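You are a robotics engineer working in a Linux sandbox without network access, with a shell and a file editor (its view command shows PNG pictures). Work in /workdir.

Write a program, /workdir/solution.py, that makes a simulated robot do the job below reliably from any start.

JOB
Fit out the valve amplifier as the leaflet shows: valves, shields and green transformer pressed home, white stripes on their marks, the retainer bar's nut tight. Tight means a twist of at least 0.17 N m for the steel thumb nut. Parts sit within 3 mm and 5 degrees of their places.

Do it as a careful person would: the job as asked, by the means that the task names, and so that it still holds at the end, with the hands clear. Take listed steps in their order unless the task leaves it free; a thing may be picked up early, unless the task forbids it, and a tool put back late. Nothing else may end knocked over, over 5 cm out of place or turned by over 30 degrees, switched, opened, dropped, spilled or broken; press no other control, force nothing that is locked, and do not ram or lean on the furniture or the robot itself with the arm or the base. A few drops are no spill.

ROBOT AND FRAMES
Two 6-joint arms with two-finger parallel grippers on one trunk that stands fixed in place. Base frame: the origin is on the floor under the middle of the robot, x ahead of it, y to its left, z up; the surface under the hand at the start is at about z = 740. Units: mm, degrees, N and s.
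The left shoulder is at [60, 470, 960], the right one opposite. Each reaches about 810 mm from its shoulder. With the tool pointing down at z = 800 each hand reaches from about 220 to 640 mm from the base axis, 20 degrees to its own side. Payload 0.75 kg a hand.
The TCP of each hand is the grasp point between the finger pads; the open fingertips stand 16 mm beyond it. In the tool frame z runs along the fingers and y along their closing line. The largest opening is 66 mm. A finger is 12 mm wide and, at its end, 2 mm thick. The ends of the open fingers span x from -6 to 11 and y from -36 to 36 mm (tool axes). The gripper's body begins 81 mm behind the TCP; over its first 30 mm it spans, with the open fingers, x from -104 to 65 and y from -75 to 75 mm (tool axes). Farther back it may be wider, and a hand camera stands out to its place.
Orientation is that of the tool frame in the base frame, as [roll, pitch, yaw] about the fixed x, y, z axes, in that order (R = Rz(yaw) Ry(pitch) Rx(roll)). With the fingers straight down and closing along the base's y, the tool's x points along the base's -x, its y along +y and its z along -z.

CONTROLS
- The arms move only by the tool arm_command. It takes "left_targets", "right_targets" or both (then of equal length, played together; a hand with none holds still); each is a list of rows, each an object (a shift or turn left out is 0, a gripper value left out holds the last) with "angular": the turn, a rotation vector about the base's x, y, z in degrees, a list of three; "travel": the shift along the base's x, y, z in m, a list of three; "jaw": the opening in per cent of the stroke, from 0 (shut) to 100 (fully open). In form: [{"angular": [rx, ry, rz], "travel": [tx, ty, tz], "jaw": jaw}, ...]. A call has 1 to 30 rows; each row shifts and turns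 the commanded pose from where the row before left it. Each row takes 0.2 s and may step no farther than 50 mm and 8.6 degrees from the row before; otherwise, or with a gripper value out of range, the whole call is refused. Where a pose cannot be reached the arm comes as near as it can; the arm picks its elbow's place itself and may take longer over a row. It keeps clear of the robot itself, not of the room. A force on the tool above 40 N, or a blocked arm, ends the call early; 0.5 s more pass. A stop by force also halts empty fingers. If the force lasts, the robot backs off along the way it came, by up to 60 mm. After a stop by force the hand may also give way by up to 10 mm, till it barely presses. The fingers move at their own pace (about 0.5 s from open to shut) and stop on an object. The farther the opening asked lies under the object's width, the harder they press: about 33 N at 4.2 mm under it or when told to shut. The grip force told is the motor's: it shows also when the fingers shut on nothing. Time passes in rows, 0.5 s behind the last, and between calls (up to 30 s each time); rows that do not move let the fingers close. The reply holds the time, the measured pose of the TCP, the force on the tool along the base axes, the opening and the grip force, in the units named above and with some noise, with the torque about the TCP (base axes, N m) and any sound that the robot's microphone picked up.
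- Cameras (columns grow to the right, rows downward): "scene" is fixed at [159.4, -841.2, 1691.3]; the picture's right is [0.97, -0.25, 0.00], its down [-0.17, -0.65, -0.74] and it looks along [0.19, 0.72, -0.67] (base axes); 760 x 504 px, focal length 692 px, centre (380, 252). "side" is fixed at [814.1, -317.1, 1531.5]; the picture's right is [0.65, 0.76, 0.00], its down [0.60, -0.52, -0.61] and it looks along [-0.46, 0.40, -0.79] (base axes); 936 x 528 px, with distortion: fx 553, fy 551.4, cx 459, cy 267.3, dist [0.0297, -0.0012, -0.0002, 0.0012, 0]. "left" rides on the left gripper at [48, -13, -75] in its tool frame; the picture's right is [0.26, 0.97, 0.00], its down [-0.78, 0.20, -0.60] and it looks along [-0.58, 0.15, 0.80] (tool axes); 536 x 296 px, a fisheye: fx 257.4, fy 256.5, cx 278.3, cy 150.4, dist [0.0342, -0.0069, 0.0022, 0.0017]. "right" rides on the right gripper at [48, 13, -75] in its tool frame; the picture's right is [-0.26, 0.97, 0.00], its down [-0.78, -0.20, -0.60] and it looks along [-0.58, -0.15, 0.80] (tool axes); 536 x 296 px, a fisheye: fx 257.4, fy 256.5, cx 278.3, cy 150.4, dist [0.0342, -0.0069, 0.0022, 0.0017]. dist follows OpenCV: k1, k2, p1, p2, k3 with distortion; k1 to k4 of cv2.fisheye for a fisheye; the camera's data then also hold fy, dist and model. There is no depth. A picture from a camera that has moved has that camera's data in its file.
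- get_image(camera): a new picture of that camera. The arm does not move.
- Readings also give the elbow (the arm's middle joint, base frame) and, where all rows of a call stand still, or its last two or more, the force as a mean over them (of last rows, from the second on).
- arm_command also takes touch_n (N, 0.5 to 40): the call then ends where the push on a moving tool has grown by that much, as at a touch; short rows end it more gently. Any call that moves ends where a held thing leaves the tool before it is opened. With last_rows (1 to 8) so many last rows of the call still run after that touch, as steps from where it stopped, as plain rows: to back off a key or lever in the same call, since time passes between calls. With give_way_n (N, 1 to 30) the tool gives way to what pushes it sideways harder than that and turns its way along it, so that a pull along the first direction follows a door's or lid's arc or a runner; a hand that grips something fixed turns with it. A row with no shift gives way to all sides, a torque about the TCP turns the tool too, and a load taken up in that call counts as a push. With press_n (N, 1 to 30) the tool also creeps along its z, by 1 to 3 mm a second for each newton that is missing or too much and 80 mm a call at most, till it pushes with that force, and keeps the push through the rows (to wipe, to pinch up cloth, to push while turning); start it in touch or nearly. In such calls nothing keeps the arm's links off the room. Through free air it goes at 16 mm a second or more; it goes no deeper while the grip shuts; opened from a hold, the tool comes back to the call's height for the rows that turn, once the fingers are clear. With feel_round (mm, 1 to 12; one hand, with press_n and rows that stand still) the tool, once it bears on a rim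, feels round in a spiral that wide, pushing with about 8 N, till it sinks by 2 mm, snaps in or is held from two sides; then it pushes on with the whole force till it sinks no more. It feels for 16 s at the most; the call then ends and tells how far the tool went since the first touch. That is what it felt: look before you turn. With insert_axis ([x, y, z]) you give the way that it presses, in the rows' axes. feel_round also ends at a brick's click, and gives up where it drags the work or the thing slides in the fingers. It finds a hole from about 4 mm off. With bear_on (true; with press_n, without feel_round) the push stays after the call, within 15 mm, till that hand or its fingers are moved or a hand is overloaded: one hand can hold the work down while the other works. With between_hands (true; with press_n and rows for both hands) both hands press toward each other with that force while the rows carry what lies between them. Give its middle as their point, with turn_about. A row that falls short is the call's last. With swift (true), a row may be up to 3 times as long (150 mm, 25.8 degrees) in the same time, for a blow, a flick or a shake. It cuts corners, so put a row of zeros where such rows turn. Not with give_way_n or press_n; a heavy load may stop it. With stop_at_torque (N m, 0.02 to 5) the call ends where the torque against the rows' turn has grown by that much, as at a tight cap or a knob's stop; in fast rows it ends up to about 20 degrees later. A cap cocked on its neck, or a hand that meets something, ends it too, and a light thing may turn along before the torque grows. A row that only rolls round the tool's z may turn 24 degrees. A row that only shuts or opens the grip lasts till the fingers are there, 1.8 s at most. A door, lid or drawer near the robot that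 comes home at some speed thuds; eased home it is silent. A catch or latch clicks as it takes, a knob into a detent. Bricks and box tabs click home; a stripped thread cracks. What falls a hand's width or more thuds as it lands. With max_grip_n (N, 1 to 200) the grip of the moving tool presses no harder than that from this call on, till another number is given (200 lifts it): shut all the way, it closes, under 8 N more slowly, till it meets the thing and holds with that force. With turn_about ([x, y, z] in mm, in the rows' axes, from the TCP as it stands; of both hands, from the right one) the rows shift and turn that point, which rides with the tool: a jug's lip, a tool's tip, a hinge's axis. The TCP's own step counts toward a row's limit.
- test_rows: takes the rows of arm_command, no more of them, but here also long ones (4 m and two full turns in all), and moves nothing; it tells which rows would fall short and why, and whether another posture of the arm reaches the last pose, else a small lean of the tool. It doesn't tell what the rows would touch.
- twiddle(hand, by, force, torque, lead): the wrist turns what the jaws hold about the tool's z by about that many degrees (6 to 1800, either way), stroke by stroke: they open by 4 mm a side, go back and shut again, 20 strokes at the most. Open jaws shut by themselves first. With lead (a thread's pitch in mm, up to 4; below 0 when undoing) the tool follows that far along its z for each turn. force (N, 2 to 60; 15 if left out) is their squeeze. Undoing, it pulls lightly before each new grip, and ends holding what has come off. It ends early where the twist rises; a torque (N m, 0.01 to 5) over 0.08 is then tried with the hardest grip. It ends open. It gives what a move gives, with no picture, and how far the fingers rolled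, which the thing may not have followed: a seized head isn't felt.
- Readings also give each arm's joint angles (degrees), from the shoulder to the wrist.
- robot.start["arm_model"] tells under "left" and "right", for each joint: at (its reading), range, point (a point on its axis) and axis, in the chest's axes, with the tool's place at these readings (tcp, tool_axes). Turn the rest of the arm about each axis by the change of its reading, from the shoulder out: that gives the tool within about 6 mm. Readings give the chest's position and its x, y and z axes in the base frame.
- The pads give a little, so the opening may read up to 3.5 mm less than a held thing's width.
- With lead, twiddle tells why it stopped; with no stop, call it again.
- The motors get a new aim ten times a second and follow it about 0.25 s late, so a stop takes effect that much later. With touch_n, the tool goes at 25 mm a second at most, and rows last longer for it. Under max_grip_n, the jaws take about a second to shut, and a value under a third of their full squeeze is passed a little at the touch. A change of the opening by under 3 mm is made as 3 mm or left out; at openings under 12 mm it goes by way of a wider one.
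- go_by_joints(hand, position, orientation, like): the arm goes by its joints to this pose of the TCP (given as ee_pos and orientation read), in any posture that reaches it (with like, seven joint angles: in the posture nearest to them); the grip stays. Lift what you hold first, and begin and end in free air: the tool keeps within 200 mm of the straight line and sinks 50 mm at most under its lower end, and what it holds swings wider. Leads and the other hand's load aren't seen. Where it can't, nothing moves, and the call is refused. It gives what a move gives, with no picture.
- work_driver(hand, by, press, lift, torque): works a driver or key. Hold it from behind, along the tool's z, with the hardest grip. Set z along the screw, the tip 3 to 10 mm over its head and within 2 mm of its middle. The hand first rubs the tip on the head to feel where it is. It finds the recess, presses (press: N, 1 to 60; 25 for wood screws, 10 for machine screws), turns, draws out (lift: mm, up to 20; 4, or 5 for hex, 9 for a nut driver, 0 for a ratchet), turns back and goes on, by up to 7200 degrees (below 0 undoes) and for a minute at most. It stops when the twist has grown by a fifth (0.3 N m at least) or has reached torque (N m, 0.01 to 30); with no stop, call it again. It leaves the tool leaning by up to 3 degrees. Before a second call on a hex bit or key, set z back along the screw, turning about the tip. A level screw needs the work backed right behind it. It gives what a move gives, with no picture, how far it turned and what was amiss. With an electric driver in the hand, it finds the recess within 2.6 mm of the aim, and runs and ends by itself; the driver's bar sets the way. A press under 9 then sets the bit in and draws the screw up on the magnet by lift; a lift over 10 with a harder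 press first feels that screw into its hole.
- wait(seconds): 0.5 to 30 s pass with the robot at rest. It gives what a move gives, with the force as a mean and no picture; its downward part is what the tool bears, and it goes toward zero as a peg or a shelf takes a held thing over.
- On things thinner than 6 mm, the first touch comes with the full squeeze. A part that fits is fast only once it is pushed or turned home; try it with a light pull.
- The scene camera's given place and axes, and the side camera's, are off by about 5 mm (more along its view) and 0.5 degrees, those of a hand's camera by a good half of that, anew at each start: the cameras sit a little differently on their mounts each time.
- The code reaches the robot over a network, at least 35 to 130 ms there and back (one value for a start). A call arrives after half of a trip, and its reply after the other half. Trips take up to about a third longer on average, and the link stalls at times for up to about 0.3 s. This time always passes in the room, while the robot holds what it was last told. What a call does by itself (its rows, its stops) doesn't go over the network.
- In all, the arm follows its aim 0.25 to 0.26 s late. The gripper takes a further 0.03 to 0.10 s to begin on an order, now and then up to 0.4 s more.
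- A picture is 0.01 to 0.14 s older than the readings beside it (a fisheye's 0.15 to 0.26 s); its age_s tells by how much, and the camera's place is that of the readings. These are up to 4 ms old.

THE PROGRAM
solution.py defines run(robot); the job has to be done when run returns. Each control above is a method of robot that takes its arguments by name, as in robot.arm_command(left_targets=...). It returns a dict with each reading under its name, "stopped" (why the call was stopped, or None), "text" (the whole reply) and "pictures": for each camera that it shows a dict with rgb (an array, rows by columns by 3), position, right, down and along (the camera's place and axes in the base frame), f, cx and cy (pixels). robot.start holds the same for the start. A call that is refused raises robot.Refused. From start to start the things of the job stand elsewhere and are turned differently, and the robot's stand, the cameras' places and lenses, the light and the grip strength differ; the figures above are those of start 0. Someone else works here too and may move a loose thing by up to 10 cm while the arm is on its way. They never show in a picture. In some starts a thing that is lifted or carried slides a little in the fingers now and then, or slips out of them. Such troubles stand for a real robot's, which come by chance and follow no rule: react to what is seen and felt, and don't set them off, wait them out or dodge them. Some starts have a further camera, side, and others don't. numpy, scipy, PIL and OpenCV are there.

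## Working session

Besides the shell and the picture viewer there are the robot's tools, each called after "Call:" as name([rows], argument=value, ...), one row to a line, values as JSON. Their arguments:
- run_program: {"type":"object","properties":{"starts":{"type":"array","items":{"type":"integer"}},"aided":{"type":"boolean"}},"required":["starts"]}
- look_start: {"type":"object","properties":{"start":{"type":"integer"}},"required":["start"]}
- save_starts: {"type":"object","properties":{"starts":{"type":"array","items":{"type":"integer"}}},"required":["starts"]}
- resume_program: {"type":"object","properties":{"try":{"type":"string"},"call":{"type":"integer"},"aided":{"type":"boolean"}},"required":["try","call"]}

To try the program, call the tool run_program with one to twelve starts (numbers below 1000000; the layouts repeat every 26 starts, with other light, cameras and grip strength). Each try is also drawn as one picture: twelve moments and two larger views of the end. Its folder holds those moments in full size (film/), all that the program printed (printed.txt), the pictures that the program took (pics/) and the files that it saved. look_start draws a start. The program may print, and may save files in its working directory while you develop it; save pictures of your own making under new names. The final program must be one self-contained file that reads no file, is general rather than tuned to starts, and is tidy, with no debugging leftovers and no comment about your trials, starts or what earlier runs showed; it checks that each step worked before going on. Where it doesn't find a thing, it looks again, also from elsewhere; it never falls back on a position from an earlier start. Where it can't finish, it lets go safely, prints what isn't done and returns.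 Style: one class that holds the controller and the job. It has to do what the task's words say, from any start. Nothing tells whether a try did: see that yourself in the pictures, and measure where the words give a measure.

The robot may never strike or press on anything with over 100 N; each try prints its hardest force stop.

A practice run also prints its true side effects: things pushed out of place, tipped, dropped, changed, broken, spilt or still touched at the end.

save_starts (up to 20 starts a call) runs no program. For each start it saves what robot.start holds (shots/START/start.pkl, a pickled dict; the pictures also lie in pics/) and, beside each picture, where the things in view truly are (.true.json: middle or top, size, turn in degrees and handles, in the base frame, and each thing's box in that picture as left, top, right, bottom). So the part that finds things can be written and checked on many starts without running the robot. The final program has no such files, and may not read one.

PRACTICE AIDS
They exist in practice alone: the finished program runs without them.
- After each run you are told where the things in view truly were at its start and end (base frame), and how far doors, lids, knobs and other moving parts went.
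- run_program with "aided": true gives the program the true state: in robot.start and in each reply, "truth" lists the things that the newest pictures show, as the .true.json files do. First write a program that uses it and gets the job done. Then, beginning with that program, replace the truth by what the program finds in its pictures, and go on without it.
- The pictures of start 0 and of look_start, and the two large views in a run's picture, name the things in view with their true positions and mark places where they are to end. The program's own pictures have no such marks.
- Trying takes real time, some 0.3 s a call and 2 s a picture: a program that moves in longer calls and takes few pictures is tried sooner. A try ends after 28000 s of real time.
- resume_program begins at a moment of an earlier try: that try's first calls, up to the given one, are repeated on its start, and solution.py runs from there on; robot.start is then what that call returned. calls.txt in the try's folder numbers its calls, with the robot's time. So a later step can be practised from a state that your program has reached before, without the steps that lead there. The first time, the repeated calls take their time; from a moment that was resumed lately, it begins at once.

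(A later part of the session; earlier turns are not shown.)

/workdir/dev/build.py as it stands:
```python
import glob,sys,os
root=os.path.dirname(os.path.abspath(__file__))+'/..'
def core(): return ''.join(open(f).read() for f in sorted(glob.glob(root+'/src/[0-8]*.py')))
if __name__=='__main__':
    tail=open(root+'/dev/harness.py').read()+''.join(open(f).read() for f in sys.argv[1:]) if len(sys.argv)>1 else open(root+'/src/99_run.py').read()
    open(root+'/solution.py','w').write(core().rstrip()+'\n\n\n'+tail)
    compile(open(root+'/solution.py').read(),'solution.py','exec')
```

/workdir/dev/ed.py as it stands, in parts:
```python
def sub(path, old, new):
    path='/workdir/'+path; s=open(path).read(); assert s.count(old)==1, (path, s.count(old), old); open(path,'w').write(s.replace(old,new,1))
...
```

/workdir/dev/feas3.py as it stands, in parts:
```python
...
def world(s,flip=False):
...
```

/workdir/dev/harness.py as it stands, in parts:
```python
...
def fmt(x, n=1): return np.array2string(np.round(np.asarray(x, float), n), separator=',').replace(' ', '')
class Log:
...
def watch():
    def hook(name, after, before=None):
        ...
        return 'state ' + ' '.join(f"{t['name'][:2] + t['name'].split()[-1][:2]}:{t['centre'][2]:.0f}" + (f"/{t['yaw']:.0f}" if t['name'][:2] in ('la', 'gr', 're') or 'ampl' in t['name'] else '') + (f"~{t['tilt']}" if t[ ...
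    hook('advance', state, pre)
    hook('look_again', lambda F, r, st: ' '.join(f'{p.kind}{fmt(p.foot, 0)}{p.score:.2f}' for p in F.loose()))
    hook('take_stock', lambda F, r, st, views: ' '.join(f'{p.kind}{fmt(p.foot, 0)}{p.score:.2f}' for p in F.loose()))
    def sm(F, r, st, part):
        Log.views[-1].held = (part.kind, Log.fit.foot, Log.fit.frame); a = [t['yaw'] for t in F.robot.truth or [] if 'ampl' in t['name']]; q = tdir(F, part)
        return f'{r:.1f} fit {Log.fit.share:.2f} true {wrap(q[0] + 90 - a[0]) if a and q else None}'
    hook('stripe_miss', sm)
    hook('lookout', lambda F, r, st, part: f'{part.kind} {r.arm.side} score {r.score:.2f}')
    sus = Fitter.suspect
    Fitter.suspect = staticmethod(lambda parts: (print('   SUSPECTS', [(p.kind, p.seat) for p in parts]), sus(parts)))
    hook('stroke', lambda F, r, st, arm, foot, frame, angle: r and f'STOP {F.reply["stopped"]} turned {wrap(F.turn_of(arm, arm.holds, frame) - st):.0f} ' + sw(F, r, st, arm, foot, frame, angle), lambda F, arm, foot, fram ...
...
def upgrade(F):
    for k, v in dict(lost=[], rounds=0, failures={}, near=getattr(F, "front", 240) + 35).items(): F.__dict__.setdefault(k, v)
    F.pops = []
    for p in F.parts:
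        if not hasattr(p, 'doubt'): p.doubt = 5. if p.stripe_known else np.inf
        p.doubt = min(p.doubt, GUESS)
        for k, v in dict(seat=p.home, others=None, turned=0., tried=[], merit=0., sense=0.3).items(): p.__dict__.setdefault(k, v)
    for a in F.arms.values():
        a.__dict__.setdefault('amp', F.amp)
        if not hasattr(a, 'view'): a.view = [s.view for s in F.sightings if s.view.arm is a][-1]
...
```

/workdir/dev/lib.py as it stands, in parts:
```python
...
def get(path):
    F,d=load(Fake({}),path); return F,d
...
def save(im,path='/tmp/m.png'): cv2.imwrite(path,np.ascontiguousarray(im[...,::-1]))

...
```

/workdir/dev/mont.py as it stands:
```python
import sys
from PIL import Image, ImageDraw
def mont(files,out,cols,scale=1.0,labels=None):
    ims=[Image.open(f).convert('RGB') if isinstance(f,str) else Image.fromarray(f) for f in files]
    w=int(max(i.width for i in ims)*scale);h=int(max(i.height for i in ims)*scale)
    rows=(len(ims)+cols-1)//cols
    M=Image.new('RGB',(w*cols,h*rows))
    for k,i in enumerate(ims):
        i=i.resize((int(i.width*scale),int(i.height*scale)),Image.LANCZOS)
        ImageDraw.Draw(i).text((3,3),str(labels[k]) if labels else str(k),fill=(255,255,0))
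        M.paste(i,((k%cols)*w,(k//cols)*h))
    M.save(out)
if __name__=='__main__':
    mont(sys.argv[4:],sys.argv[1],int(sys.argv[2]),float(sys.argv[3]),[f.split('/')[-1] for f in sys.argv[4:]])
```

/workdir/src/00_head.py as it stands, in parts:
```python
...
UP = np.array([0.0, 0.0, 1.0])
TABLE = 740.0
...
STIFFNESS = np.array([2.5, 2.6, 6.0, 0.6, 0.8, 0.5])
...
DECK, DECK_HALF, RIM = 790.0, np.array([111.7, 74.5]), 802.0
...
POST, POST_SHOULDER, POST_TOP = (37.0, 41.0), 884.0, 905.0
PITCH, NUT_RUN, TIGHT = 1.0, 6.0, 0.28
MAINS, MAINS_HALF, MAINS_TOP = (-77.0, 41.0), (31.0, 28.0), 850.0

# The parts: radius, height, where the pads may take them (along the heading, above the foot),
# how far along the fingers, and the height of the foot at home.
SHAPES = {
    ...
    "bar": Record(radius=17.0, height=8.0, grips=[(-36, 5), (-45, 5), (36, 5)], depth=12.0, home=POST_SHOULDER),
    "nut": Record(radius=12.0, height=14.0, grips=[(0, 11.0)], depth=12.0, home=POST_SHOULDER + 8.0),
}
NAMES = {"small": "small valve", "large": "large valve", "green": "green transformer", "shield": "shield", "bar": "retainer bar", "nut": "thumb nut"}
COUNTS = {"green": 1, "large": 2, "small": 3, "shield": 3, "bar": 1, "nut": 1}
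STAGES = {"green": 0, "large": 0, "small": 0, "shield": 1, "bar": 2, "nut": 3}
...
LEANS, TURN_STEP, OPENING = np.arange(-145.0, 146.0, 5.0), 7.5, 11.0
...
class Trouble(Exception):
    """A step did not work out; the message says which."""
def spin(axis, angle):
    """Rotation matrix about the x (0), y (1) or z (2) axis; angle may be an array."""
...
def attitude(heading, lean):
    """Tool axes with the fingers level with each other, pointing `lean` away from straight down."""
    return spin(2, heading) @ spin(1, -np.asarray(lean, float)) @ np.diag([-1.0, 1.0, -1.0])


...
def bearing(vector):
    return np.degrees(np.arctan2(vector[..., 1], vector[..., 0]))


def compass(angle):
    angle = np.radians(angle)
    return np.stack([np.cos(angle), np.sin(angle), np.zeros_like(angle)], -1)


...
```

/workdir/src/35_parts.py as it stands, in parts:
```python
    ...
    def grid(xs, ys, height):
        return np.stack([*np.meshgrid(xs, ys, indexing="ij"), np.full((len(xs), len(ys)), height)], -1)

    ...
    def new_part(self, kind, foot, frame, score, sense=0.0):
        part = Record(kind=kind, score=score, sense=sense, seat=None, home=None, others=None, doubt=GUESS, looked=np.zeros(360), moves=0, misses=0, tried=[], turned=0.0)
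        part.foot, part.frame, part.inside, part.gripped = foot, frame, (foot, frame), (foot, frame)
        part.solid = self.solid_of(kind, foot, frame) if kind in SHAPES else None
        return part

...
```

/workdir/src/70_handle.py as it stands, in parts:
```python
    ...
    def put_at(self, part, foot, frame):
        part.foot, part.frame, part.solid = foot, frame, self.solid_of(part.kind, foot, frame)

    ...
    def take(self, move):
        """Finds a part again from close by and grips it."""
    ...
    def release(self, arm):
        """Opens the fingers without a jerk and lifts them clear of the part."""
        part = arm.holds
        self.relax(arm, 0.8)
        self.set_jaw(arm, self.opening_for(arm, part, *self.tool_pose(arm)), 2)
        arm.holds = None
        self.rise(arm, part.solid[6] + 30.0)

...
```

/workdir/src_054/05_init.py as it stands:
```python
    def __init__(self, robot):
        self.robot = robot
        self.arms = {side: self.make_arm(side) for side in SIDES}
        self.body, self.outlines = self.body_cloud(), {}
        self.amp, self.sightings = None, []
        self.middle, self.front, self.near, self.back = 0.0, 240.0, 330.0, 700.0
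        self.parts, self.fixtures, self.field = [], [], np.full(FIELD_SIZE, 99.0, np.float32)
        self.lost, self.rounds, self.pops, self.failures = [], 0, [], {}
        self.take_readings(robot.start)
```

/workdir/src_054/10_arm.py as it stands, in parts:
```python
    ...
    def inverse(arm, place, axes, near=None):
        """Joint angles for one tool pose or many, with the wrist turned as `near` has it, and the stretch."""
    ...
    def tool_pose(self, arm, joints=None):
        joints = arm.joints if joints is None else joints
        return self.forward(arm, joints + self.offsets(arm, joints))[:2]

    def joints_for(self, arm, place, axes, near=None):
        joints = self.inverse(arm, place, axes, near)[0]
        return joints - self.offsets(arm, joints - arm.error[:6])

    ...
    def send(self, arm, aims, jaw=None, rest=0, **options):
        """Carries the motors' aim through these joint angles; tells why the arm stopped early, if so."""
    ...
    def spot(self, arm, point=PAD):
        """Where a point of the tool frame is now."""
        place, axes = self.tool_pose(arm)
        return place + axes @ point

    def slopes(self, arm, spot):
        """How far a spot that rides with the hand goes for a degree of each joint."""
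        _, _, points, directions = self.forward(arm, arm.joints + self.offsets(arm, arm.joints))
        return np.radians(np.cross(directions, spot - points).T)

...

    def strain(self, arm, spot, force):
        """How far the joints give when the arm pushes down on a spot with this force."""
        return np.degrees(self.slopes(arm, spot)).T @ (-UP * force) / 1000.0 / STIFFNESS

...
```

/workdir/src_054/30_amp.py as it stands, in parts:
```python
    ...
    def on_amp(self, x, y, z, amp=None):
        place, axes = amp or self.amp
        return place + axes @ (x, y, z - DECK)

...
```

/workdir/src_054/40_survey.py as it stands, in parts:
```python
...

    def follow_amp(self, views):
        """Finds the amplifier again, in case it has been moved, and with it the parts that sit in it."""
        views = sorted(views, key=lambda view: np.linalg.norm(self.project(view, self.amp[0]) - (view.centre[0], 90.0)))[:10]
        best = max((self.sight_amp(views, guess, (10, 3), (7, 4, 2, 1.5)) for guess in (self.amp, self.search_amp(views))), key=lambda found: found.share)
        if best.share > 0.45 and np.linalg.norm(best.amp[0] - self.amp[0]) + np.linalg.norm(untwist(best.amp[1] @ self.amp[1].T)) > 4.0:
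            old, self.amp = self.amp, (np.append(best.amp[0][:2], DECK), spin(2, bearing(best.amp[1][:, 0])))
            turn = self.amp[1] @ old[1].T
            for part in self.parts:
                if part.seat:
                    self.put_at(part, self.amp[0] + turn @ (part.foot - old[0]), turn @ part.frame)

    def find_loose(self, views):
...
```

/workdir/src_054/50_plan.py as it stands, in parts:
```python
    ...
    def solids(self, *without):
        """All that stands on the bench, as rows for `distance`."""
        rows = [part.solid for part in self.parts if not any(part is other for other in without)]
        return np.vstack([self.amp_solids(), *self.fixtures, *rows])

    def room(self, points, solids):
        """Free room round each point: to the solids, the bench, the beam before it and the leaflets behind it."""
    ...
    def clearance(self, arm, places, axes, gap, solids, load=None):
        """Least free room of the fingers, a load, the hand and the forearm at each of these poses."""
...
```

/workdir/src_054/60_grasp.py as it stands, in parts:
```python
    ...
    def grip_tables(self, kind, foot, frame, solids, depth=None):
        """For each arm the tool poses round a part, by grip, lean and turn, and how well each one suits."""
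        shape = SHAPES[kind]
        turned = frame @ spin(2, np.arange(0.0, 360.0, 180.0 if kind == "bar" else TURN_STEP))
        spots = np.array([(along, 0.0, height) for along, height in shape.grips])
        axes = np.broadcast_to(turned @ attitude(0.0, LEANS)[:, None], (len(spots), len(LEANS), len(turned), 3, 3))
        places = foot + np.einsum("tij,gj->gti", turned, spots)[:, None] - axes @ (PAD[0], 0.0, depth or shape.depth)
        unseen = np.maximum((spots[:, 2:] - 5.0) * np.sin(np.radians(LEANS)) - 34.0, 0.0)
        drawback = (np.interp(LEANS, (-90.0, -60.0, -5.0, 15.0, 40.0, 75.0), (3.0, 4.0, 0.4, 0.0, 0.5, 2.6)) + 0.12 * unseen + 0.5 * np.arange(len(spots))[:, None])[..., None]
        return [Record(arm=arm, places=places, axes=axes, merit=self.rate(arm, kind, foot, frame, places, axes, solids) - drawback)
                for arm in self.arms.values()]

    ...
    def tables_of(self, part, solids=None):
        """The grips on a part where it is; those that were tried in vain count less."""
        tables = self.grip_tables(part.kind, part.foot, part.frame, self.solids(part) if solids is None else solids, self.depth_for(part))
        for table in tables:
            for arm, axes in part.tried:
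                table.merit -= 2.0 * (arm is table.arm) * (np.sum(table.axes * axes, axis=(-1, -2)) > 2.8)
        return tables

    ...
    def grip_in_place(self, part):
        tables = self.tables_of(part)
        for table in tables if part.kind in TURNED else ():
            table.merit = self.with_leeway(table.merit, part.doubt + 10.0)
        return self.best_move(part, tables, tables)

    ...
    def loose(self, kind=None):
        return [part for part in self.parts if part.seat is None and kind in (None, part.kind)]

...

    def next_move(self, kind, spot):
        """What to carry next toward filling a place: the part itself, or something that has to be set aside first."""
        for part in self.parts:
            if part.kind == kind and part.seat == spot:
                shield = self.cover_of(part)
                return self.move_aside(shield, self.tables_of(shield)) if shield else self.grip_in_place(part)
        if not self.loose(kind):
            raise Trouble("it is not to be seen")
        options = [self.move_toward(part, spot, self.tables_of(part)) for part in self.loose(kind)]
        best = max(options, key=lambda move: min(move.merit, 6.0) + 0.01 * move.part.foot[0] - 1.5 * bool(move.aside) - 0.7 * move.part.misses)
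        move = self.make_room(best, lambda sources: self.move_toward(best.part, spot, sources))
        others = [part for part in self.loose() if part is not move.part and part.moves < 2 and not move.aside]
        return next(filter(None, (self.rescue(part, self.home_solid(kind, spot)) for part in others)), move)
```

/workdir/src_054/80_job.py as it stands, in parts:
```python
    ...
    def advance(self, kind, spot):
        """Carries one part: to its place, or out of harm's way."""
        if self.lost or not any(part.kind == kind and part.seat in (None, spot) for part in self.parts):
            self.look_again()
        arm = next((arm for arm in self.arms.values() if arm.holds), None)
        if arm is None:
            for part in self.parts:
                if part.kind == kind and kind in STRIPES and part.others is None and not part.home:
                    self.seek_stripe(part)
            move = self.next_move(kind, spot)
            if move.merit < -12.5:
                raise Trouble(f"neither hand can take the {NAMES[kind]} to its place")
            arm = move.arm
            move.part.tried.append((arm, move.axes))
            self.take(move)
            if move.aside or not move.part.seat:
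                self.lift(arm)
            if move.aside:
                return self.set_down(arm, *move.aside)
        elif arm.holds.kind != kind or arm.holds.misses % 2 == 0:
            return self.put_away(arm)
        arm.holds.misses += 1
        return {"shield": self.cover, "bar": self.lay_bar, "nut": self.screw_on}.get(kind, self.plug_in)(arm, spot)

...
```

View /tmp/m.png

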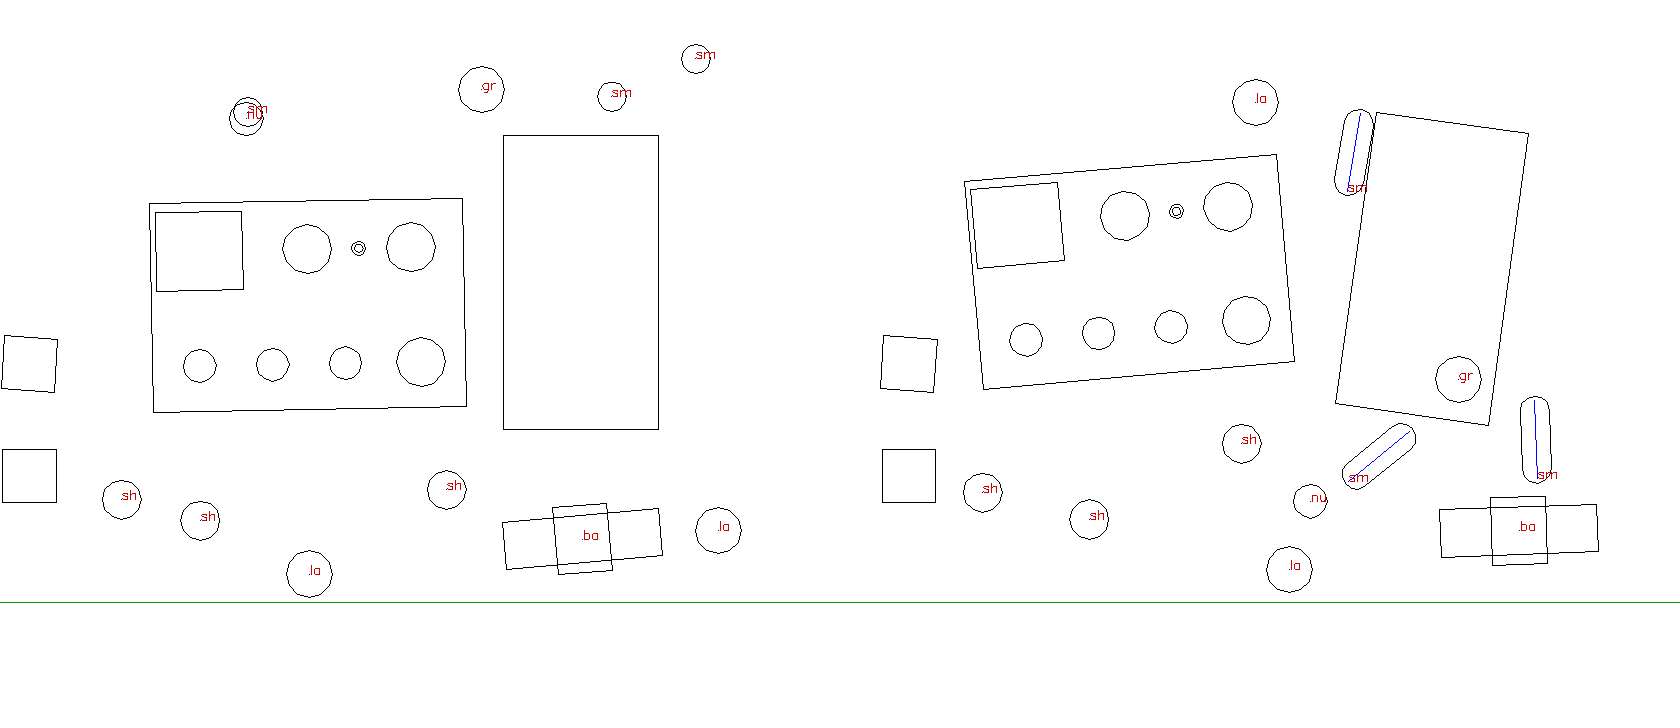

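```bash
cd /workdir/dev; export PYTHONPATH=$PYTHONPATH:.; grep -A14 "#616 next_move" ../runs/047_start29/printed.txt | cut -c1-200; grep -A9 "#75 next_move\|#169 next_move" ../runs/052_start32/printed.txt | cut -c1-200
cat > t49.py <<'EOF'
from feas3 import *
def search(F,part,point,others,gap,depth,tilts,maxs=602):
    so=F.solids(part,*others); out=[]
    H,L,T=[a.ravel() for a in np.meshgrid(np.arange(-180,180,5.),np.arange(-70,71,2.5),tilts)]
    axes=spin(2,H)@spin(0,T)@attitude(0.,L)
    for arm in F.arms.values():
        P=point-axes@(PAD[0],0,depth); j,s=F.inverse(arm,P,axes); ok=(s<maxs)&(j[:,4]>9)&np.all((j>JOINT_LOW)&(j<JOINT_HIGH),1)
        if not ok.any(): continue
        r=F.clearance(arm,P[ok],axes[ok],gap,so)
        for t in tilts:
            m=T[ok]==t
            if m.any():
                i=np.flatnonzero(m)[r[m].argmax()]; print(arm.side,'tilt',t,'room %.1f head %.0f lean %.1f stretch %.0f'%(r[i],H[ok][i],L[ok][i],s[ok][i]))
F=world(3); n=F.loose('nut')[0]
search(F,n,n.foot+11*UP,F.loose(),35,13,np.arange(-30,31,10.))
F=world(6); n=F.loose('large')[0]; print(n.foot)
for h in (59,74,82): print(h); search(F,n,n.foot+h*UP,[],44,8,np.arange(-10,11,10.))
EOF
time python3 t49.py
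```

```text
  #616 next_move(0) ==== nut (37.0, 41.0): nut at [639.,162.,740.] left merit -10.0 lean 20 head -53 h 17 aside [328.,3.,740.] t 870
  #619 confirm(0) v0 score 0.91 moved [-4.3,1.3,-0.] z 740.0 tilt [-0.,-0.]
  #623 touch_down(2) [0.8,0.6,7.2]
  #624 lower(4) False [-0.,0.8,18.8]
  advance raised: the fingers met something over a thumb nut
thumb nut: the fingers met something over a thumb nut
dump m14 call 625 t 885.0
  #625 next_move(0) ==== nut (37.0, 41.0): nut at [635.,163.,740.] left merit -12.6 lean 20 head -53 h 17 aside [328.,3.,740.] t 885
  advance raised: neither hand can take the thumb nut to its place
thumb nut: neither hand can take the thumb nut to its place
dump m15 call 626 t 889.2
  #626 next_move(0) ==== nut (37.0, 41.0): nut at [635.,163.,740.] left merit -12.6 lean 20 head -53 h 17 aside [328.,3.,740.] t 889
  advance raised: neither hand can take the thumb nut to its place
thumb nut: neither hand can take the thumb nut to its place
dump m16 call 627 t 892.1
  #75 next_move(0) ==== large (74.0, 41.0): large at [647.,59.,740.] left merit -2.8 lean 45 head -27 h 44 aside [328.,115.,740.] t 136
  #78 confirm(0) v3 score 1.06 moved [-0.,0.3,0.] z 739.9 tilt [-0.3,-0.2]
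  #84 touch_down(2) [0.6,-1.7,8.4]
  #85 lower(6) False [0.4,-2.,47.5]
  advance raised: the fingers met something over a large valve
large valve: the fingers met something over a large valve
dump m1 call 86 t 169.8
  #86 lookout(0) large left score -8.04
  #86 next_move(0) ==== large (74.0, 41.0): large at [647.,59.,740.] left merit -4.3 lean 45 head -27 h 44 aside [328.,115.,740.] t 170
  #89 confirm(0) v0 score 0.95 moved [0.6,-0.2,-0.1] z 739.8 tilt [-0.8,-0.1]
--
  #169 next_move(0) ==== small (26.0, -41.0): large at [648.,59.,740.] left merit -4.6 lean -40 head -207 h 74 aside [398.,135.,740.] t 333
  #175 confirm(0) v0 score 1.04 moved [0.4,0.1,0.2] z 740.1 tilt [-0.2,-0.2]
  #182 touch_down(4) [-1.7,-1.,6.1]
  #183 lower(7) False [-3.,-1.5,31.]
  advance raised: the fingers met something over a large valve
small valve: the fingers met something over a large valve
dump m5 call 184 t 392.3
  #184 next_move(0) ==== small (26.0, -41.0): small at [389.,-83.,740.] left merit 9.7 lean 25 head -33 h 35 aside None t 392
  #188 confirm(0) v0 score 0.96 moved [1.,1.4,0.1] z 740.1 tilt [0.1,0.]
  #195 confirm(0) v1 score 0.95 moved [-1.3,-0.4,1.5] z 741.5 tilt [-0.,0.1]
left tilt -30.0 room -5.8 head 65 lean -37.5 stretch 580
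left tilt -20.0 room -8.0 head -45 lean 27.5 stretch 589
left tilt -10.0 room -8.2 head -50 lean 25.0 stretch 589
left tilt 0.0 room -10.0 head -55 lean 20.0 stretch 592
left tilt 10.0 room -10.7 head 130 lean -22.5 stretch 592
left tilt 20.0 room -7.7 head 135 lean -25.0 stretch 591
left tilt 30.0 room -7.0 head 140 lean -27.5 stretch 587
[647.   65.  739.5]
59
left tilt -10.0 room -3.3 head -55 lean 45.0 stretch 591
left tilt 0.0 room -2.1 head -60 lean 40.0 stretch 597
left tilt 10.0 room -3.3 head -15 lean 45.0 stretch 590
74
left tilt -10.0 room -0.7 head -55 lean 42.5 stretch 597
left tilt 0.0 room -1.4 head -15 lean 37.5 stretch 598
left tilt 10.0 room -1.2 head -15 lean 42.5 stretch 596
82
left tilt -10.0 room 0.9 head -55 lean 42.5 stretch 598
left tilt 0.0 room -0.1 head -60 lean 40.0 stretch 598
left tilt 10.0 room 2.1 head -15 lean 42.5 stretch 596
real	0m4.453s
user	0m3.315s
sys	0m0.542s
```

```bash
cd /workdir/runs; for d in 05[234]_start*; do s=${d#*start}; grep "====" $d/printed.txt | awk -v d=$d -v l=$((s%26)) '{for(i=1;i<=NF;i++) if($i=="merit" && $(i+1)<2.0) {print l, d, $0}}' | cut -c1-170; done | sort -n | grep -v "^6 "; sed -n 60,207p ../src/30_amp.py | grep -n "def " ; grep -A22 "def search_amp" ../src/30_amp.py
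```

```text
1 053_start53   #149 next_move(0) ==== small (26.0, -41.0): small at [545.,-14.,748.] right merit -2.3 lean 120 head 64 h 25 aside [285.,-17.,750.] t 242
2 052_start28   #690 next_move(0) ==== bar (37.0, 41.0): bar at [310.,117.,749.] left merit 1.9 lean 5 head -61 h 11 aside None t 994
10 052_start62   #1141 next_move(0) ==== nut (37.0, 41.0): nut at [584.,-16.,891.] right merit 1.5 lean 45 head 43 h 15 aside None t 1792
10 052_start62   #128 next_move(0) ==== large (74.0, 41.0): large at [324.,-148.,740.] left merit 1.4 lean 55 head -28 h 74 aside None t 245
10 052_start62   #172 next_move(0) ==== large (74.0, 41.0): large at [627.,-21.,794.] right merit -0.5 lean 50 head 7 h 59 aside None t 330
10 054_start88   #236 next_move(0) ==== large (74.0, 41.0): large at [327.,-148.,740.] left merit 1.2 lean 55 head -29 h 74 aside None t 389
15 052_start41   #345 next_move(0) ==== small (26.0, -41.0): small at [361.,-242.,748.] right merit -0.8 lean 100 head 38 h 34 aside [305.,-320.,750.] t 581
15 054_start93   #307 next_move(0) ==== small (26.0, -41.0): small at [360.,-242.,750.] right merit -0.5 lean 95 head 41 h 35 aside [305.,-322.,750.] t 543
18 052_start44   #308 next_move(0) ==== small (-26.0, -41.0): small at [605.,-52.,741.] right merit 0.8 lean 50 head 68 h 43 aside [274.,226.,740.] t 518
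18 052_start44   #395 next_move(0) ==== small (-78.0, -41.0): small at [360.,23.,748.] left merit -3.2 lean 70 head -209 h 29 aside None t 690
24 052_start50   #344 next_move(0) ==== large (74.0, 41.0): large at [641.,93.,754.] left merit -27.1 lean -110 head -165 h 44 aside [288.,-19.,756.] t 552
24 052_start50   #495 next_move(0) ==== large (74.0, 41.0): large at [641.,93.,754.] left merit -26.8 lean -110 head -165 h 44 aside [322.,-5.,756.] t 791
24 052_start50   #496 next_move(0) ==== large (74.0, 41.0): large at [641.,93.,754.] left merit -26.8 lean -110 head -165 h 44 aside [322.,-5.,756.] t 817
24 052_start50   #496 next_move(0) ==== large (74.0, 41.0): large at [641.,93.,754.] left merit -26.8 lean -110 head -165 h 44 aside [322.,-5.,756.] t 817
24 052_start50   #496 next_move(0) ==== large (74.0, 41.0): large at [641.,93.,754.] left merit -26.8 lean -110 head -165 h 44 aside [322.,-5.,756.] t 817
25 052_start51   #286 next_move(0) ==== large (74.0, 41.0): large at [594.,-46.,756.] right merit -33.1 lean 140 head 31 h 44 aside [269.,-23.,756.] t 429
25 052_start51   #564 next_move(0) ==== large (74.0, 41.0): large at [594.,-46.,756.] right merit -32.5 lean 140 head 31 h 44 aside [305.,-77.,756.] t 812
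20:    def landmarks(self, view, amp):
38:    def sight_amp(self, views, amp, spread, reaches):
40:        def posed(values):
58:    def level_map(self, view, name, height, xs, ys):
63:    def search_amp(self, views, yaws=range(0, 360, 4)):
89:    def sight_fingers(self, view):
99:        def posed(values):
119:    def whitener(information, floor):
123:    def add_sighting(self, sighting):
129:    def calibrate(self):
134:        def misfit(values):
    def search_amp(self, views, yaws=range(0, 360, 4)):
        """The best match of the amplifier's plan anywhere on the bench."""
        xs, ys, near = np.arange(200.0, 800.0, 3.0), np.arange(-450.0, 450.0, 3.0), np.arange(-150.0, 151.0, 3.0)
        maps = np.zeros((len(xs), len(ys), 3), np.float32)
        for view in views:
            for index, (name, height, level, gain) in enumerate((("red", DECK, 0.3, 5.0), ("white", RIM, 1.1, 4.0), ("light", DECK + 20, 0.45, 6.0))):
                values, seen = self.level_map(view, name, height, xs, ys)
                maps[..., index] += np.clip((values - level) * gain, -1, 1) * seen
        best = (-np.inf, None)
        for yaw in yaws:
            local = np.stack(np.meshgrid(near, near, indexing="ij"), -1) @ spin(2, yaw)[:2, :2]
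            beyond = np.max(np.abs(local) - DECK_HALF, axis=-1)
            mains = np.max(np.abs(local - MAINS) - MAINS_HALF, axis=-1) < 0
            plan = np.zeros(local.shape[:2] + (3,), np.float32)
            plan[..., 0] = (beyond < 0) * ~mains - 1.5 * ((beyond > 0) & (beyond < 15))
            plan[..., 2] = -1.0 * mains
            for kind, spots in SOCKETS.items():
                for spot in spots:
                    off = np.linalg.norm(local - spot, axis=-1) - RINGS[kind][1]
                    plan[off < 0, 0] = -1.0
                    plan[(off < 0) & (off > -6), 1] = 2.0
            _, score, _, (column, row) = cv2.minMaxLoc(cv2.matchTemplate(maps, plan, cv2.TM_CCORR))
            if score > best[0]:
```

```bash
cd /workdir/dev; export PYTHONPATH=$PYTHONPATH:.; cat > /tmp/p2.py <<'EOF'
from ed import *
sub('src/00_head.py','''depth=12.0, home=POST_SHOULDER + 8.0),
}''','''depth=12.0, home=POST_SHOULDER + 8.0),
    "mains": Record(radius=MAINS_HALF[1], height=MAINS_TOP - DECK, grips=[(0, 46)], depth=6.0, home=DECK),
}''')
sub('src/00_head.py','''NAMES = {"small": "small valve", "large": "large valve", "green": "green transformer", "shield": "shield", "bar": "retainer bar", "nut": "thumb nut"}''',
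'''NAMES = {"small": "small valve", "large": "large valve", "green": "green transformer", "shield": "shield", "bar": "retainer bar",
         "nut": "thumb nut", "mains": "mains transformer"}''')
sub('src/00_head.py','''MAINS, MAINS_HALF, MAINS_TOP = (-77.0, 41.0), (31.0, 28.0), 850.0
''','''MAINS, MAINS_HALF, MAINS_TOP = (-77.0, 41.0), (31.0, 28.0), 850.0
# How far the amplifier may be drawn, once, to get at a part behind it.
DRAW = 36.0
''')
sub('src/05_init.py','self.amp, self.sightings = None, []','self.amp, self.sightings, self.drawn = None, [], False')
sub('src/60_grasp.py','180.0 if kind == "bar" else TURN_STEP))','180.0 if kind in ("bar", "mains") else TURN_STEP))')
sub('src/10_arm.py','''    def strain(self, arm, spot, force):
        """How far the joints give when the arm pushes down on a spot with this force."""
        return np.degrees(self.slopes(arm, spot)).T @ (-UP * force) / 1000.0 / STIFFNESS''','''    def strain(self, arm, spot, force, way=-UP):
        """How far the joints give when the arm pushes on a spot with this force."""
        return np.degrees(self.slopes(arm, spot)).T @ (way * force) / 1000.0 / STIFFNESS''')
sub('src/40_survey.py','''            old, self.amp = self.amp, (np.append(best.amp[0][:2], DECK), spin(2, bearing(best.amp[1][:, 0])))
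            turn = self.amp[1] @ old[1].T
            for part in self.parts:
                if part.seat:
                    self.put_at(part, self.amp[0] + turn @ (part.foot - old[0]), turn @ part.frame)
''','''            self.put_amp_at(np.append(best.amp[0][:2], DECK), spin(2, bearing(best.amp[1][:, 0])))
''')
sub('src/40_survey.py','''    def follow_amp(self, views):
        """Finds the amplifier again, in case it has been moved, and with it the parts that sit in it."""''','''    def put_amp_at(self, place, axes):
        """Notes a new pose of the amplifier, and with it of the parts that sit in it."""
        old, self.amp = self.amp, (place, axes)
        turn = axes @ old[1].T
        for part in self.parts:
            if part.seat:
                self.put_at(part, place + turn @ (part.foot - old[0]), turn @ part.frame)

    def follow_amp(self, views):
        """Finds the amplifier again, in case it has been moved."""''')
sub('src/60_grasp.py','''    def next_move(self, kind, spot):''','''    def way_to_draw(self, part):
        """The way in which the amplifier can be drawn so that a hand gets at a loose part behind it, if there is one."""
        (place, axes), ways, merits = self.amp, compass(np.array([150.0, 180.0, 210.0])), []
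        others = np.array([*self.fixtures, *(other.solid for other in self.loose())])
        base = self.grid(*(np.linspace(-half, half, 15) for half in DECK_HALF), TABLE + 12.0 - DECK) @ axes.T
        before = max(table.merit.max() for table in self.tables_of(part))
        for way in ways:
            self.put_amp_at(place + DRAW * way, axes)
            merits.append(min(max(table.merit.max() for table in self.tables_of(part)), self.room(self.amp[0] + base, others).min() - 5.0))
        self.put_amp_at(place, axes)
        return ways[np.argmax(merits)] if max(merits) > max(before + 4.0, -1.0) else None

    def next_move(self, kind, spot):''')
open('/workdir/src/70_handle.py','a').write('''
    def draw_amp(self, way):
        """Takes the amplifier by its mains transformer and slides it a little way, pulling no harder than it needs."""
        mains = self.new_part("mains", self.on_amp(*MAINS, DECK), self.amp[1], 1.0)
        mains.seat = mains.home = MAINS
        move, force, gone = self.grip_in_place(mains), 10.0, 0.0
        if move.merit < 0.0:
            raise Trouble("neither hand can take the mains transformer")
        self.take(move)
        arm, (place, axes), self.drawn = move.arm, self.tool_pose(move.arm), True
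        self.lost.append(self.amp[0])
        while force < 40.0 and gone < DRAW:
            joints = self.joints_for(arm, place + (gone + 4.0) * way, axes, arm.joints)
            stopped = self.send(arm, [joints + self.strain(arm, self.spot(arm), force, way)], rest=2)
            before, gone = gone, (self.tool_pose(arm)[0] - place) @ way
            force += 3.0 * (gone < before + 2.0) + 40.0 * bool(stopped)
        self.put_amp_at(self.amp[0] + 0.7 * gone * way, self.amp[1])
        self.release(arm)
''')
sub('src/80_job.py','''            if move.merit < -12.5:''','''            way = self.way_to_draw(move.part) if move.merit < -2.5 and not move.part.seat and not self.drawn else None
            if way is not None:
                return self.draw_amp(way)
            if move.merit < -12.5:''')
sub('dev/harness.py',"dict(lost=[], rounds=0,","dict(drawn=False, lost=[], rounds=0,")
sub('dev/harness.py',"    hook('lookout',","""    hook('way_to_draw', lambda F, r, st, part: f'{r}')
    hook('draw_amp', lambda F, r, st, way: f'{fmt(F.amp[0])}')
    hook('follow_amp', lambda F, r, st, views: f'{fmt(F.amp[0])} {bearing(F.amp[1][:, 0]):.1f} share {Log.sight.share:.2f} true ' + str([(t['centre'], t['yaw']) for t in F.robot.truth or [] if 'ampl' in t['name']]))
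    hook('strain', lambda F, r, st, arm, spot, force, *way: way and f'{force} at {fmt(spot)} F {F.reply[arm.side + "_force"]}')
    hook('lookout',""")
EOF
python3 /tmp/p2.py; python3 build.py e18.py; grep "dump m1[234]" ../runs/047_start29/printed.txt; cat > t50.py <<'EOF'
from lib import *
F,d=get('/workdir/runs/047_start29/m13.pkl'); upgrade(F)
n=F.loose('nut')[0]; print(n.foot, F.amp)
t=time.time(); print(F.way_to_draw(n), time.time()-t)
place,axes=F.amp
for a in (150,180,210):
  for D in (20,30,36):
    F.put_amp_at(place+D*compass(np.array(a*1.)),axes); print(a,D,max(t.merit.max() for t in F.tables_of(n)))
F.put_amp_at(place,axes)
mains = F.new_part("mains", F.on_amp(*MAINS, DECK), F.amp[1], 1.0); mains.seat=mains.home=MAINS; m=F.grip_in_place(mains); print(m.merit,m.arm.side,m.place,m.axes)
EOF
python3 t50.py
```

```text
dump m12 call 582 t 825.5
dump m13 call 616 t 869.9
dump m14 call 625 t 885.0
[639.46 161.67 740.  ] (array([500.19, 117.37, 790.  ]), array([[ 0.02,  1.  ,  0.  ],
       [-1.  ,  0.02,  0.  ],
       [ 0.  ,  0.  ,  1.  ]]))
[-1.  0.  0.] 0.20182251930236816
150 20 0.8295557353829738
150 30 7.625592889567726
150 36 9.412442712546511
180 20 1.6640599548745167
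180 30 8.410963563681765
180 36 9.730949218578134
210 20 -0.77235285640478
210 30 2.761575056861092
210 36 7.106238295386483
5.4999542236328125 left [539.34 194.   842.57] [[-0.02  1.    0.01]
 [ 0.97  0.02 -0.26]
 [-0.26  0.   -0.97]]
```

Call:
resume_program(try="047_start29", call=616, aided=true)

```text
start 29: the program ran to its end; ended at 1008 s after 97 calls; force stops 0; side effects: none; picture: runs/057_start29/film.png
truly, at the start (base frame, mm): valve amplifier middle [502.0, 114.0, 822.0], turned -89.0 degrees; retainer bar middle [335.0, -82.0, 756.0], turned -85.0 degrees; large valve middle [310.0, 113.0, 787.0], turned -59.0 degrees; large valve middle [341.0, -179.0, 787.0], turned 90.0 degrees; small valve middle [651.0, -103.0, 768.0], turned 14.0 degrees; small valve middle [640.0, 157.0, 782.0], turned 90.0 degrees; small valve middle [678.0, -163.0, 768.0], turned 33.0 degrees; green transformer middle [656.0, -10.0, 770.0], turned -88.0 degrees; valve shield middle [348.0, 191.0, 773.0], turned 162.0 degrees; valve shield middle [363.0, 247.0, 773.0], turned 140.0 degrees; valve shield middle [370.0, 15.0, 773.0], turned 42.0 degrees; steel thumb nut middle [635.0, 158.0, 747.0], turned 36.0 degrees; wooden rest middle [335.0, -82.0, 746.0], turned 5.0 degrees; valve rack middle [518.0, -81.0, 751.0], turned -90.0 degrees; mixer faceplate middle [515.0, -275.0, 751.0], turned -88.0 degrees; short cream block middle [380.0, 313.0, 752.0], turned -90.0 degrees
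truly, at the end (base frame, mm): valve amplifier middle [503.0, 114.0, 822.0], turned -90.0 degrees; retainer bar middle [544.0, 79.0, 888.0], turned -89.0 degrees; large valve middle [543.0, 115.0, 840.0], turned -90.0 degrees; large valve middle [543.0, 41.0, 840.0], turned -90.0 degrees; small valve middle [461.0, 88.0, 824.0], turned -75.0 degrees; small valve middle [461.0, 192.0, 824.0], turned 76.0 degrees; small valve middle [461.0, 140.0, 824.0], turned -13.0 degrees; green transformer middle [461.0, 34.0, 823.0], turned -89.0 degrees; valve shield middle [461.0, 192.0, 823.0], turned 77.0 degrees; valve shield middle [461.0, 140.0, 823.0], turned 165.0 degrees; valve shield middle [461.0, 88.0, 823.0], turned 33.0 degrees; steel thumb nut middle [635.0, 158.0, 747.0], turned 36.0 degrees; teal block middle [460.0, 387.0, 777.0], turned -98.0 degrees; short cream block middle [380.0, 387.0, 752.0], turned -97.0 degrees; tall brown block middle [540.0, 387.0, 790.0], turned -97.0 degrees; orange block middle [460.0, 313.0, 765.0], turned -94.0 degrees
e mains transformer
  advance raised: the fingers did not close on the mains transformer
thumb nut: the fingers did not close on the mains transformer
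dump m4 call 671 t 946.4
  #671 next_move(0) ==== nut (37.0, 41.0): nut at [639.,162.,740.] left merit -10.0 lean 20 head -53 h 17 aside [328.,3.,740.] t 946
  #671 way_to_draw(0) [-1.  0.  0.]
  #674 sight_again(0) fit 0.79 share 0.80 n 230 off [3.,-0.6,-1.] [0.1,0.,-0.4]
  #680 sight_again(0) fit 0.72 share 0.72 n 256 off [2.7,-0.5,-1.] [0.1,-0.,-0.5]
  draw_amp raised: the fingers did not close on the mains transformer
  advance raised: the fingers did not close on the mains transformer
thumb nut: the fingers did not close on the mains transformer
dump m5 call 683 t 963.7
  #683 next_move(0) ==== nut (37.0, 41.0): nut at [639.,162.,740.] left merit -10.0 lean 20 head -53 h 17 aside [328.,3.,740.] t 964
  #683 way_to_draw(0) [-1.  0.  0.]
  #686 sight_again(0) fit 0.72 share 0.81 n 235 off [2.3,1.4,-0.3] [0.1,0.,-0.5]
  #692 sight_again(0) fit 0.61 share 0.73 n 267 off [1.7,1.4,-0.1] [-0.,0.2,-0.5]
  draw_amp raised: the fingers did not close on the mains transformer
  advance raised: the fingers did not close on the mains transformer
thumb nut: the fingers did not close on the mains transformer
dump m6 call 695 t 981.3
  #695 next_move(0) ==== nut (37.0, 41.0): nut at [639.,162.,740.] left merit -10.0 lean 20 head -53 h 17 aside [328.,3.,740.] t 981
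  #695 way_to_draw(0) [-1.  0.  0.]
  #698 sight_again(0) fit 0.76 share 0.81 n 233 off [3.3,-0.9,-1.2] [0.1,0.1,-0.6]
  #704 sight_again(0) fit 0.71 share 0.73 n 253 off [3.2,-0.6,-1.2] [0.1,-0.,-0.7]
  draw_amp raised: the fingers did not close on the mains transformer
  advance raised: the fingers did not close on the mains transformer
thumb nut: the fingers did not close on the mains transformer
Traceback (most recent call last):
  File "solution.py", line 2528, in run
    F.work()
    ~~~~~~^^
  File "solution.py", line 2213, in work
    self.advance(*step)
    ~~~~~~~~~~~~^^^^^^^
  File "solution.py", line 2418, in g
    n = getattr(self.robot, 'n', 0); st = before(self, *a, **k) if before else None
                                          ~~~~~~^^^^^^^^^^^^^^^
  File "solution.py", line 2476, in pre
    if sum(F.failures.values()) > Log.cap: raise RuntimeError('cap')
                                           ^^^^^^^^^^^^^^^^^^^^^^^^^
RuntimeError: cap
dump m7 call 708 t 999.6
END {('nut', (37.0, 41.0)): 7} left [('nut', (37.0, 41.0))] real 157 cpu 20
```

```bash
cd /workdir/dev; export PYTHONPATH=$PYTHONPATH:.; head -12 ../runs/057_start29/printed.txt | cut -c1-200; python3 - <<'EOF'
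from lib import *
F,d=get('/workdir/runs/057_start29/m1.pkl')
for n,name,kw,o in d['log']: 
    if name=='arm_command': print(n,o['left_gripper_width'],o['left_gripper_force'],o['left_ee_pos'],o['left_force'])
save(np.hstack([cv2.resize(v.rgb,None,fx=1.5,fy=1.5) for v in d['views'][:2]]))
EOF
```

```text
dump m0 call 616 t 869.9
  #616 next_move(0) ==== nut (37.0, 41.0): nut at [639.,162.,740.] left merit -10.0 lean 20 head -53 h 17 aside [328.,3.,740.] t 870
  #616 way_to_draw(0) [-1.  0.  0.]
  #619 sight_again(0) fit 0.76 share 0.80 n 229 off [2.,-1.2,-1.4] [0.2,0.1,0.]
  #625 sight_again(0) fit 0.66 share 0.74 n 254 off [1.9,-0.4,-1.1] [0.1,-0.,-0.1]
  draw_amp raised: the fingers did not close on the mains transformer
  advance raised: the fingers did not close on the mains transformer
thumb nut: the fingers did not close on the mains transformer
dump m1 call 630 t 889.5
  #630 next_move(0) ==== nut (37.0, 41.0): nut at [639.,162.,740.] left merit -10.0 lean 20 head -53 h 17 aside [328.,3.,740.] t 890
  #630 way_to_draw(0) [-1.  0.  0.]
  #633 sight_again(0) fit 0.76 share 0.79 n 228 off [2.3,-0.7,-1.4] [0.1,0.,-0.2]
617 65.9 0.1 [540.3, 114.4, 920.2] [-4.2, 1.7, -7.6]
618 65.9 0.0 [480.0, 187.4, 914.4] [6.6, -3.1, 4.8]
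620 65.9 0.0 [541.6, 186.6, 877.3] [-20.2, 8.4, -1.4]
621 65.9 0.1 [541.9, 186.4, 862.8] [1.0, 0.1, 5.7]
622 65.9 0.0 [542.6, 186.0, 848.8] [3.3, -1.7, 5.2]
623 65.9 0.0 [542.3, 185.6, 845.6] [4.0, -2.2, 6.1]
624 65.9 0.1 [540.8, 186.5, 839.3] [-14.9, 5.7, 0.8]
626 65.9 0.1 [539.9, 187.4, 839.6] [12.3, -6.6, -4.9]
627 65.9 0.0 [542.0, 187.7, 840.9] [16.1, -8.3, -3.7]
628 59.8 29.7 [540.4, 187.5, 840.4] [6.2, -3.4, -0.8]
629 65.9 0.1 [540.9, 188.0, 840.9] [0.2, -0.5, -5.1]
630 65.9 0.2 [541.2, 190.0, 917.7] [-2.0, 0.5, -8.6]
```

View /tmp/m.png

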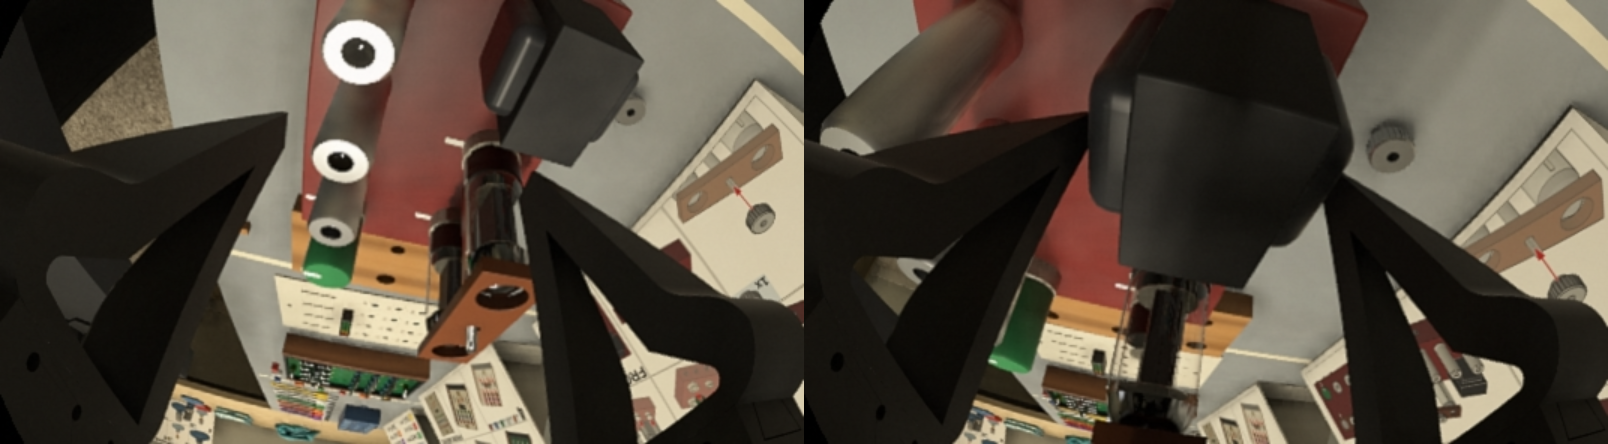

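```bash
cd /workdir/dev; export PYTHONPATH=$PYTHONPATH:.; python3 - <<'EOF'
from ed import *
sub('src/00_head.py','radius=MAINS_HALF[1], height','radius=30.4, height')
EOF
python3 build.py e18.py
```

```text
(no output)
```

Call:
resume_program(try="047_start29", call=616, aided=true)

```text
start 29: the program ran to its end; ended at 1030 s after 113 calls; force stops 2, the hardest at 40 N; side effects: none; picture: runs/058_start29/film.png
truly, at the start (base frame, mm): valve amplifier middle [502.0, 114.0, 822.0], turned -89.0 degrees; retainer bar middle [335.0, -82.0, 756.0], turned -85.0 degrees; large valve middle [310.0, 113.0, 787.0], turned -59.0 degrees; large valve middle [341.0, -179.0, 787.0], turned 90.0 degrees; small valve middle [651.0, -103.0, 768.0], turned 14.0 degrees; small valve middle [640.0, 157.0, 782.0], turned 90.0 degrees; small valve middle [678.0, -163.0, 768.0], turned 33.0 degrees; green transformer middle [656.0, -10.0, 770.0], turned -88.0 degrees; valve shield middle [348.0, 191.0, 773.0], turned 162.0 degrees; valve shield middle [363.0, 247.0, 773.0], turned 140.0 degrees; valve shield middle [370.0, 15.0, 773.0], turned 42.0 degrees; steel thumb nut middle [635.0, 158.0, 747.0], turned 36.0 degrees; wooden rest middle [335.0, -82.0, 746.0], turned 5.0 degrees; valve rack middle [518.0, -81.0, 751.0], turned -90.0 degrees; mixer faceplate middle [515.0, -275.0, 751.0], turned -88.0 degrees; short cream block middle [380.0, 313.0, 752.0], turned -90.0 degrees
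truly, at the end (base frame, mm): valve amplifier middle [501.0, 114.0, 822.0], turned -89.0 degrees; retainer bar middle [542.0, 78.0, 888.0], turned -88.0 degrees; large valve middle [541.0, 115.0, 840.0], turned -89.0 degrees; large valve middle [543.0, 41.0, 840.0], turned -89.0 degrees; green transformer middle [461.0, 34.0, 823.0], turned -88.0 degrees; valve shield middle [457.0, 191.0, 823.0], turned 78.0 degrees; valve shield middle [458.0, 140.0, 823.0], turned 166.0 degrees; valve shield middle [460.0, 88.0, 823.0], turned 34.0 degrees; steel thumb nut middle [635.0, 158.0, 747.0], turned 36.0 degrees; teal block middle [460.0, 387.0, 777.0], turned -98.0 degrees; short cream block middle [380.0, 387.0, 752.0], turned -97.0 degrees; tall brown block middle [540.0, 387.0, 790.0], turned -97.0 degrees; orange block middle [460.0, 313.0, 765.0], turned -94.0 degrees; short cream block middle [380.0, 313.0, 752.0], turned -90.0 degrees; open mixer middle [525.0, -490.0, 770.0], turned -90.0 degrees; orange block middle [540.0, 313.0, 765.0], turned -88.0 degrees
raised: the left arm was stopped: stopped in row 3 (left hand): the force on the tool passed its limit at 40 N (the readings are from after the stop); the commanded pose is now the measured one
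thumb nut: the left arm was stopped: stopped in row 3 (left hand): the force on the tool passed its limit at 40 N (the readings are from after the stop); the commanded pose is now the measured one
dump m3 call 723 t 1009.4
  #723 next_move(0) ==== nut (37.0, 41.0): nut at [635.,162.,740.] left merit -13.8 lean 20 head -52 h 17 aside [328.,3.,740.] t 1009
  advance raised: neither hand can take the thumb nut to its place
thumb nut: neither hand can take the thumb nut to its place
dump m4 call 724 t 1013.9
  #724 next_move(0) ==== nut (37.0, 41.0): nut at [635.,162.,740.] left merit -13.8 lean 20 head -52 h 17 aside [328.,3.,740.] t 1014
  advance raised: neither hand can take the thumb nut to its place
thumb nut: neither hand can take the thumb nut to its place
dump m5 call 725 t 1017.5
  #725 next_move(0) ==== nut (37.0, 41.0): nut at [635.,162.,740.] left merit -13.8 lean 20 head -52 h 17 aside [328.,3.,740.] t 1018
  advance raised: neither hand can take the thumb nut to its place
thumb nut: neither hand can take the thumb nut to its place
dump m6 call 725 t 1017.5
  #725 next_move(0) ==== nut (37.0, 41.0): nut at [635.,162.,740.] left merit -13.8 lean 20 head -52 h 17 aside [328.,3.,740.] t 1018
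  advance raised: neither hand can take the thumb nut to its place
thumb nut: neither hand can take the thumb nut to its place
dump m7 call 725 t 1017.5
  #725 next_move(0) ==== nut (37.0, 41.0): nut at [635.,162.,740.] left merit -13.8 lean 20 head -52 h 17 aside [328.,3.,740.] t 1018
  advance raised: neither hand can take the thumb nut to its place
thumb nut: neither hand can take the thumb nut to its place
Traceback (most recent call last):
  File "solution.py", line 2528, in run
    F.work()
    ~~~~~~^^
  File "solution.py", line 2213, in work
    self.advance(*step)
    ~~~~~~~~~~~~^^^^^^^
  File "solution.py", line 2418, in g
    n = getattr(self.robot, 'n', 0); st = before(self, *a, **k) if before else None
                                          ~~~~~~^^^^^^^^^^^^^^^
  File "solution.py", line 2476, in pre
    if sum(F.failures.values()) > Log.cap: raise RuntimeError('cap')
                                           ^^^^^^^^^^^^^^^^^^^^^^^^^
RuntimeError: cap
dump m8 call 725 t 1017.5
END {('nut', (37.0, 41.0)): 7} left [('nut', (37.0, 41.0))] real 222 cpu 22
```

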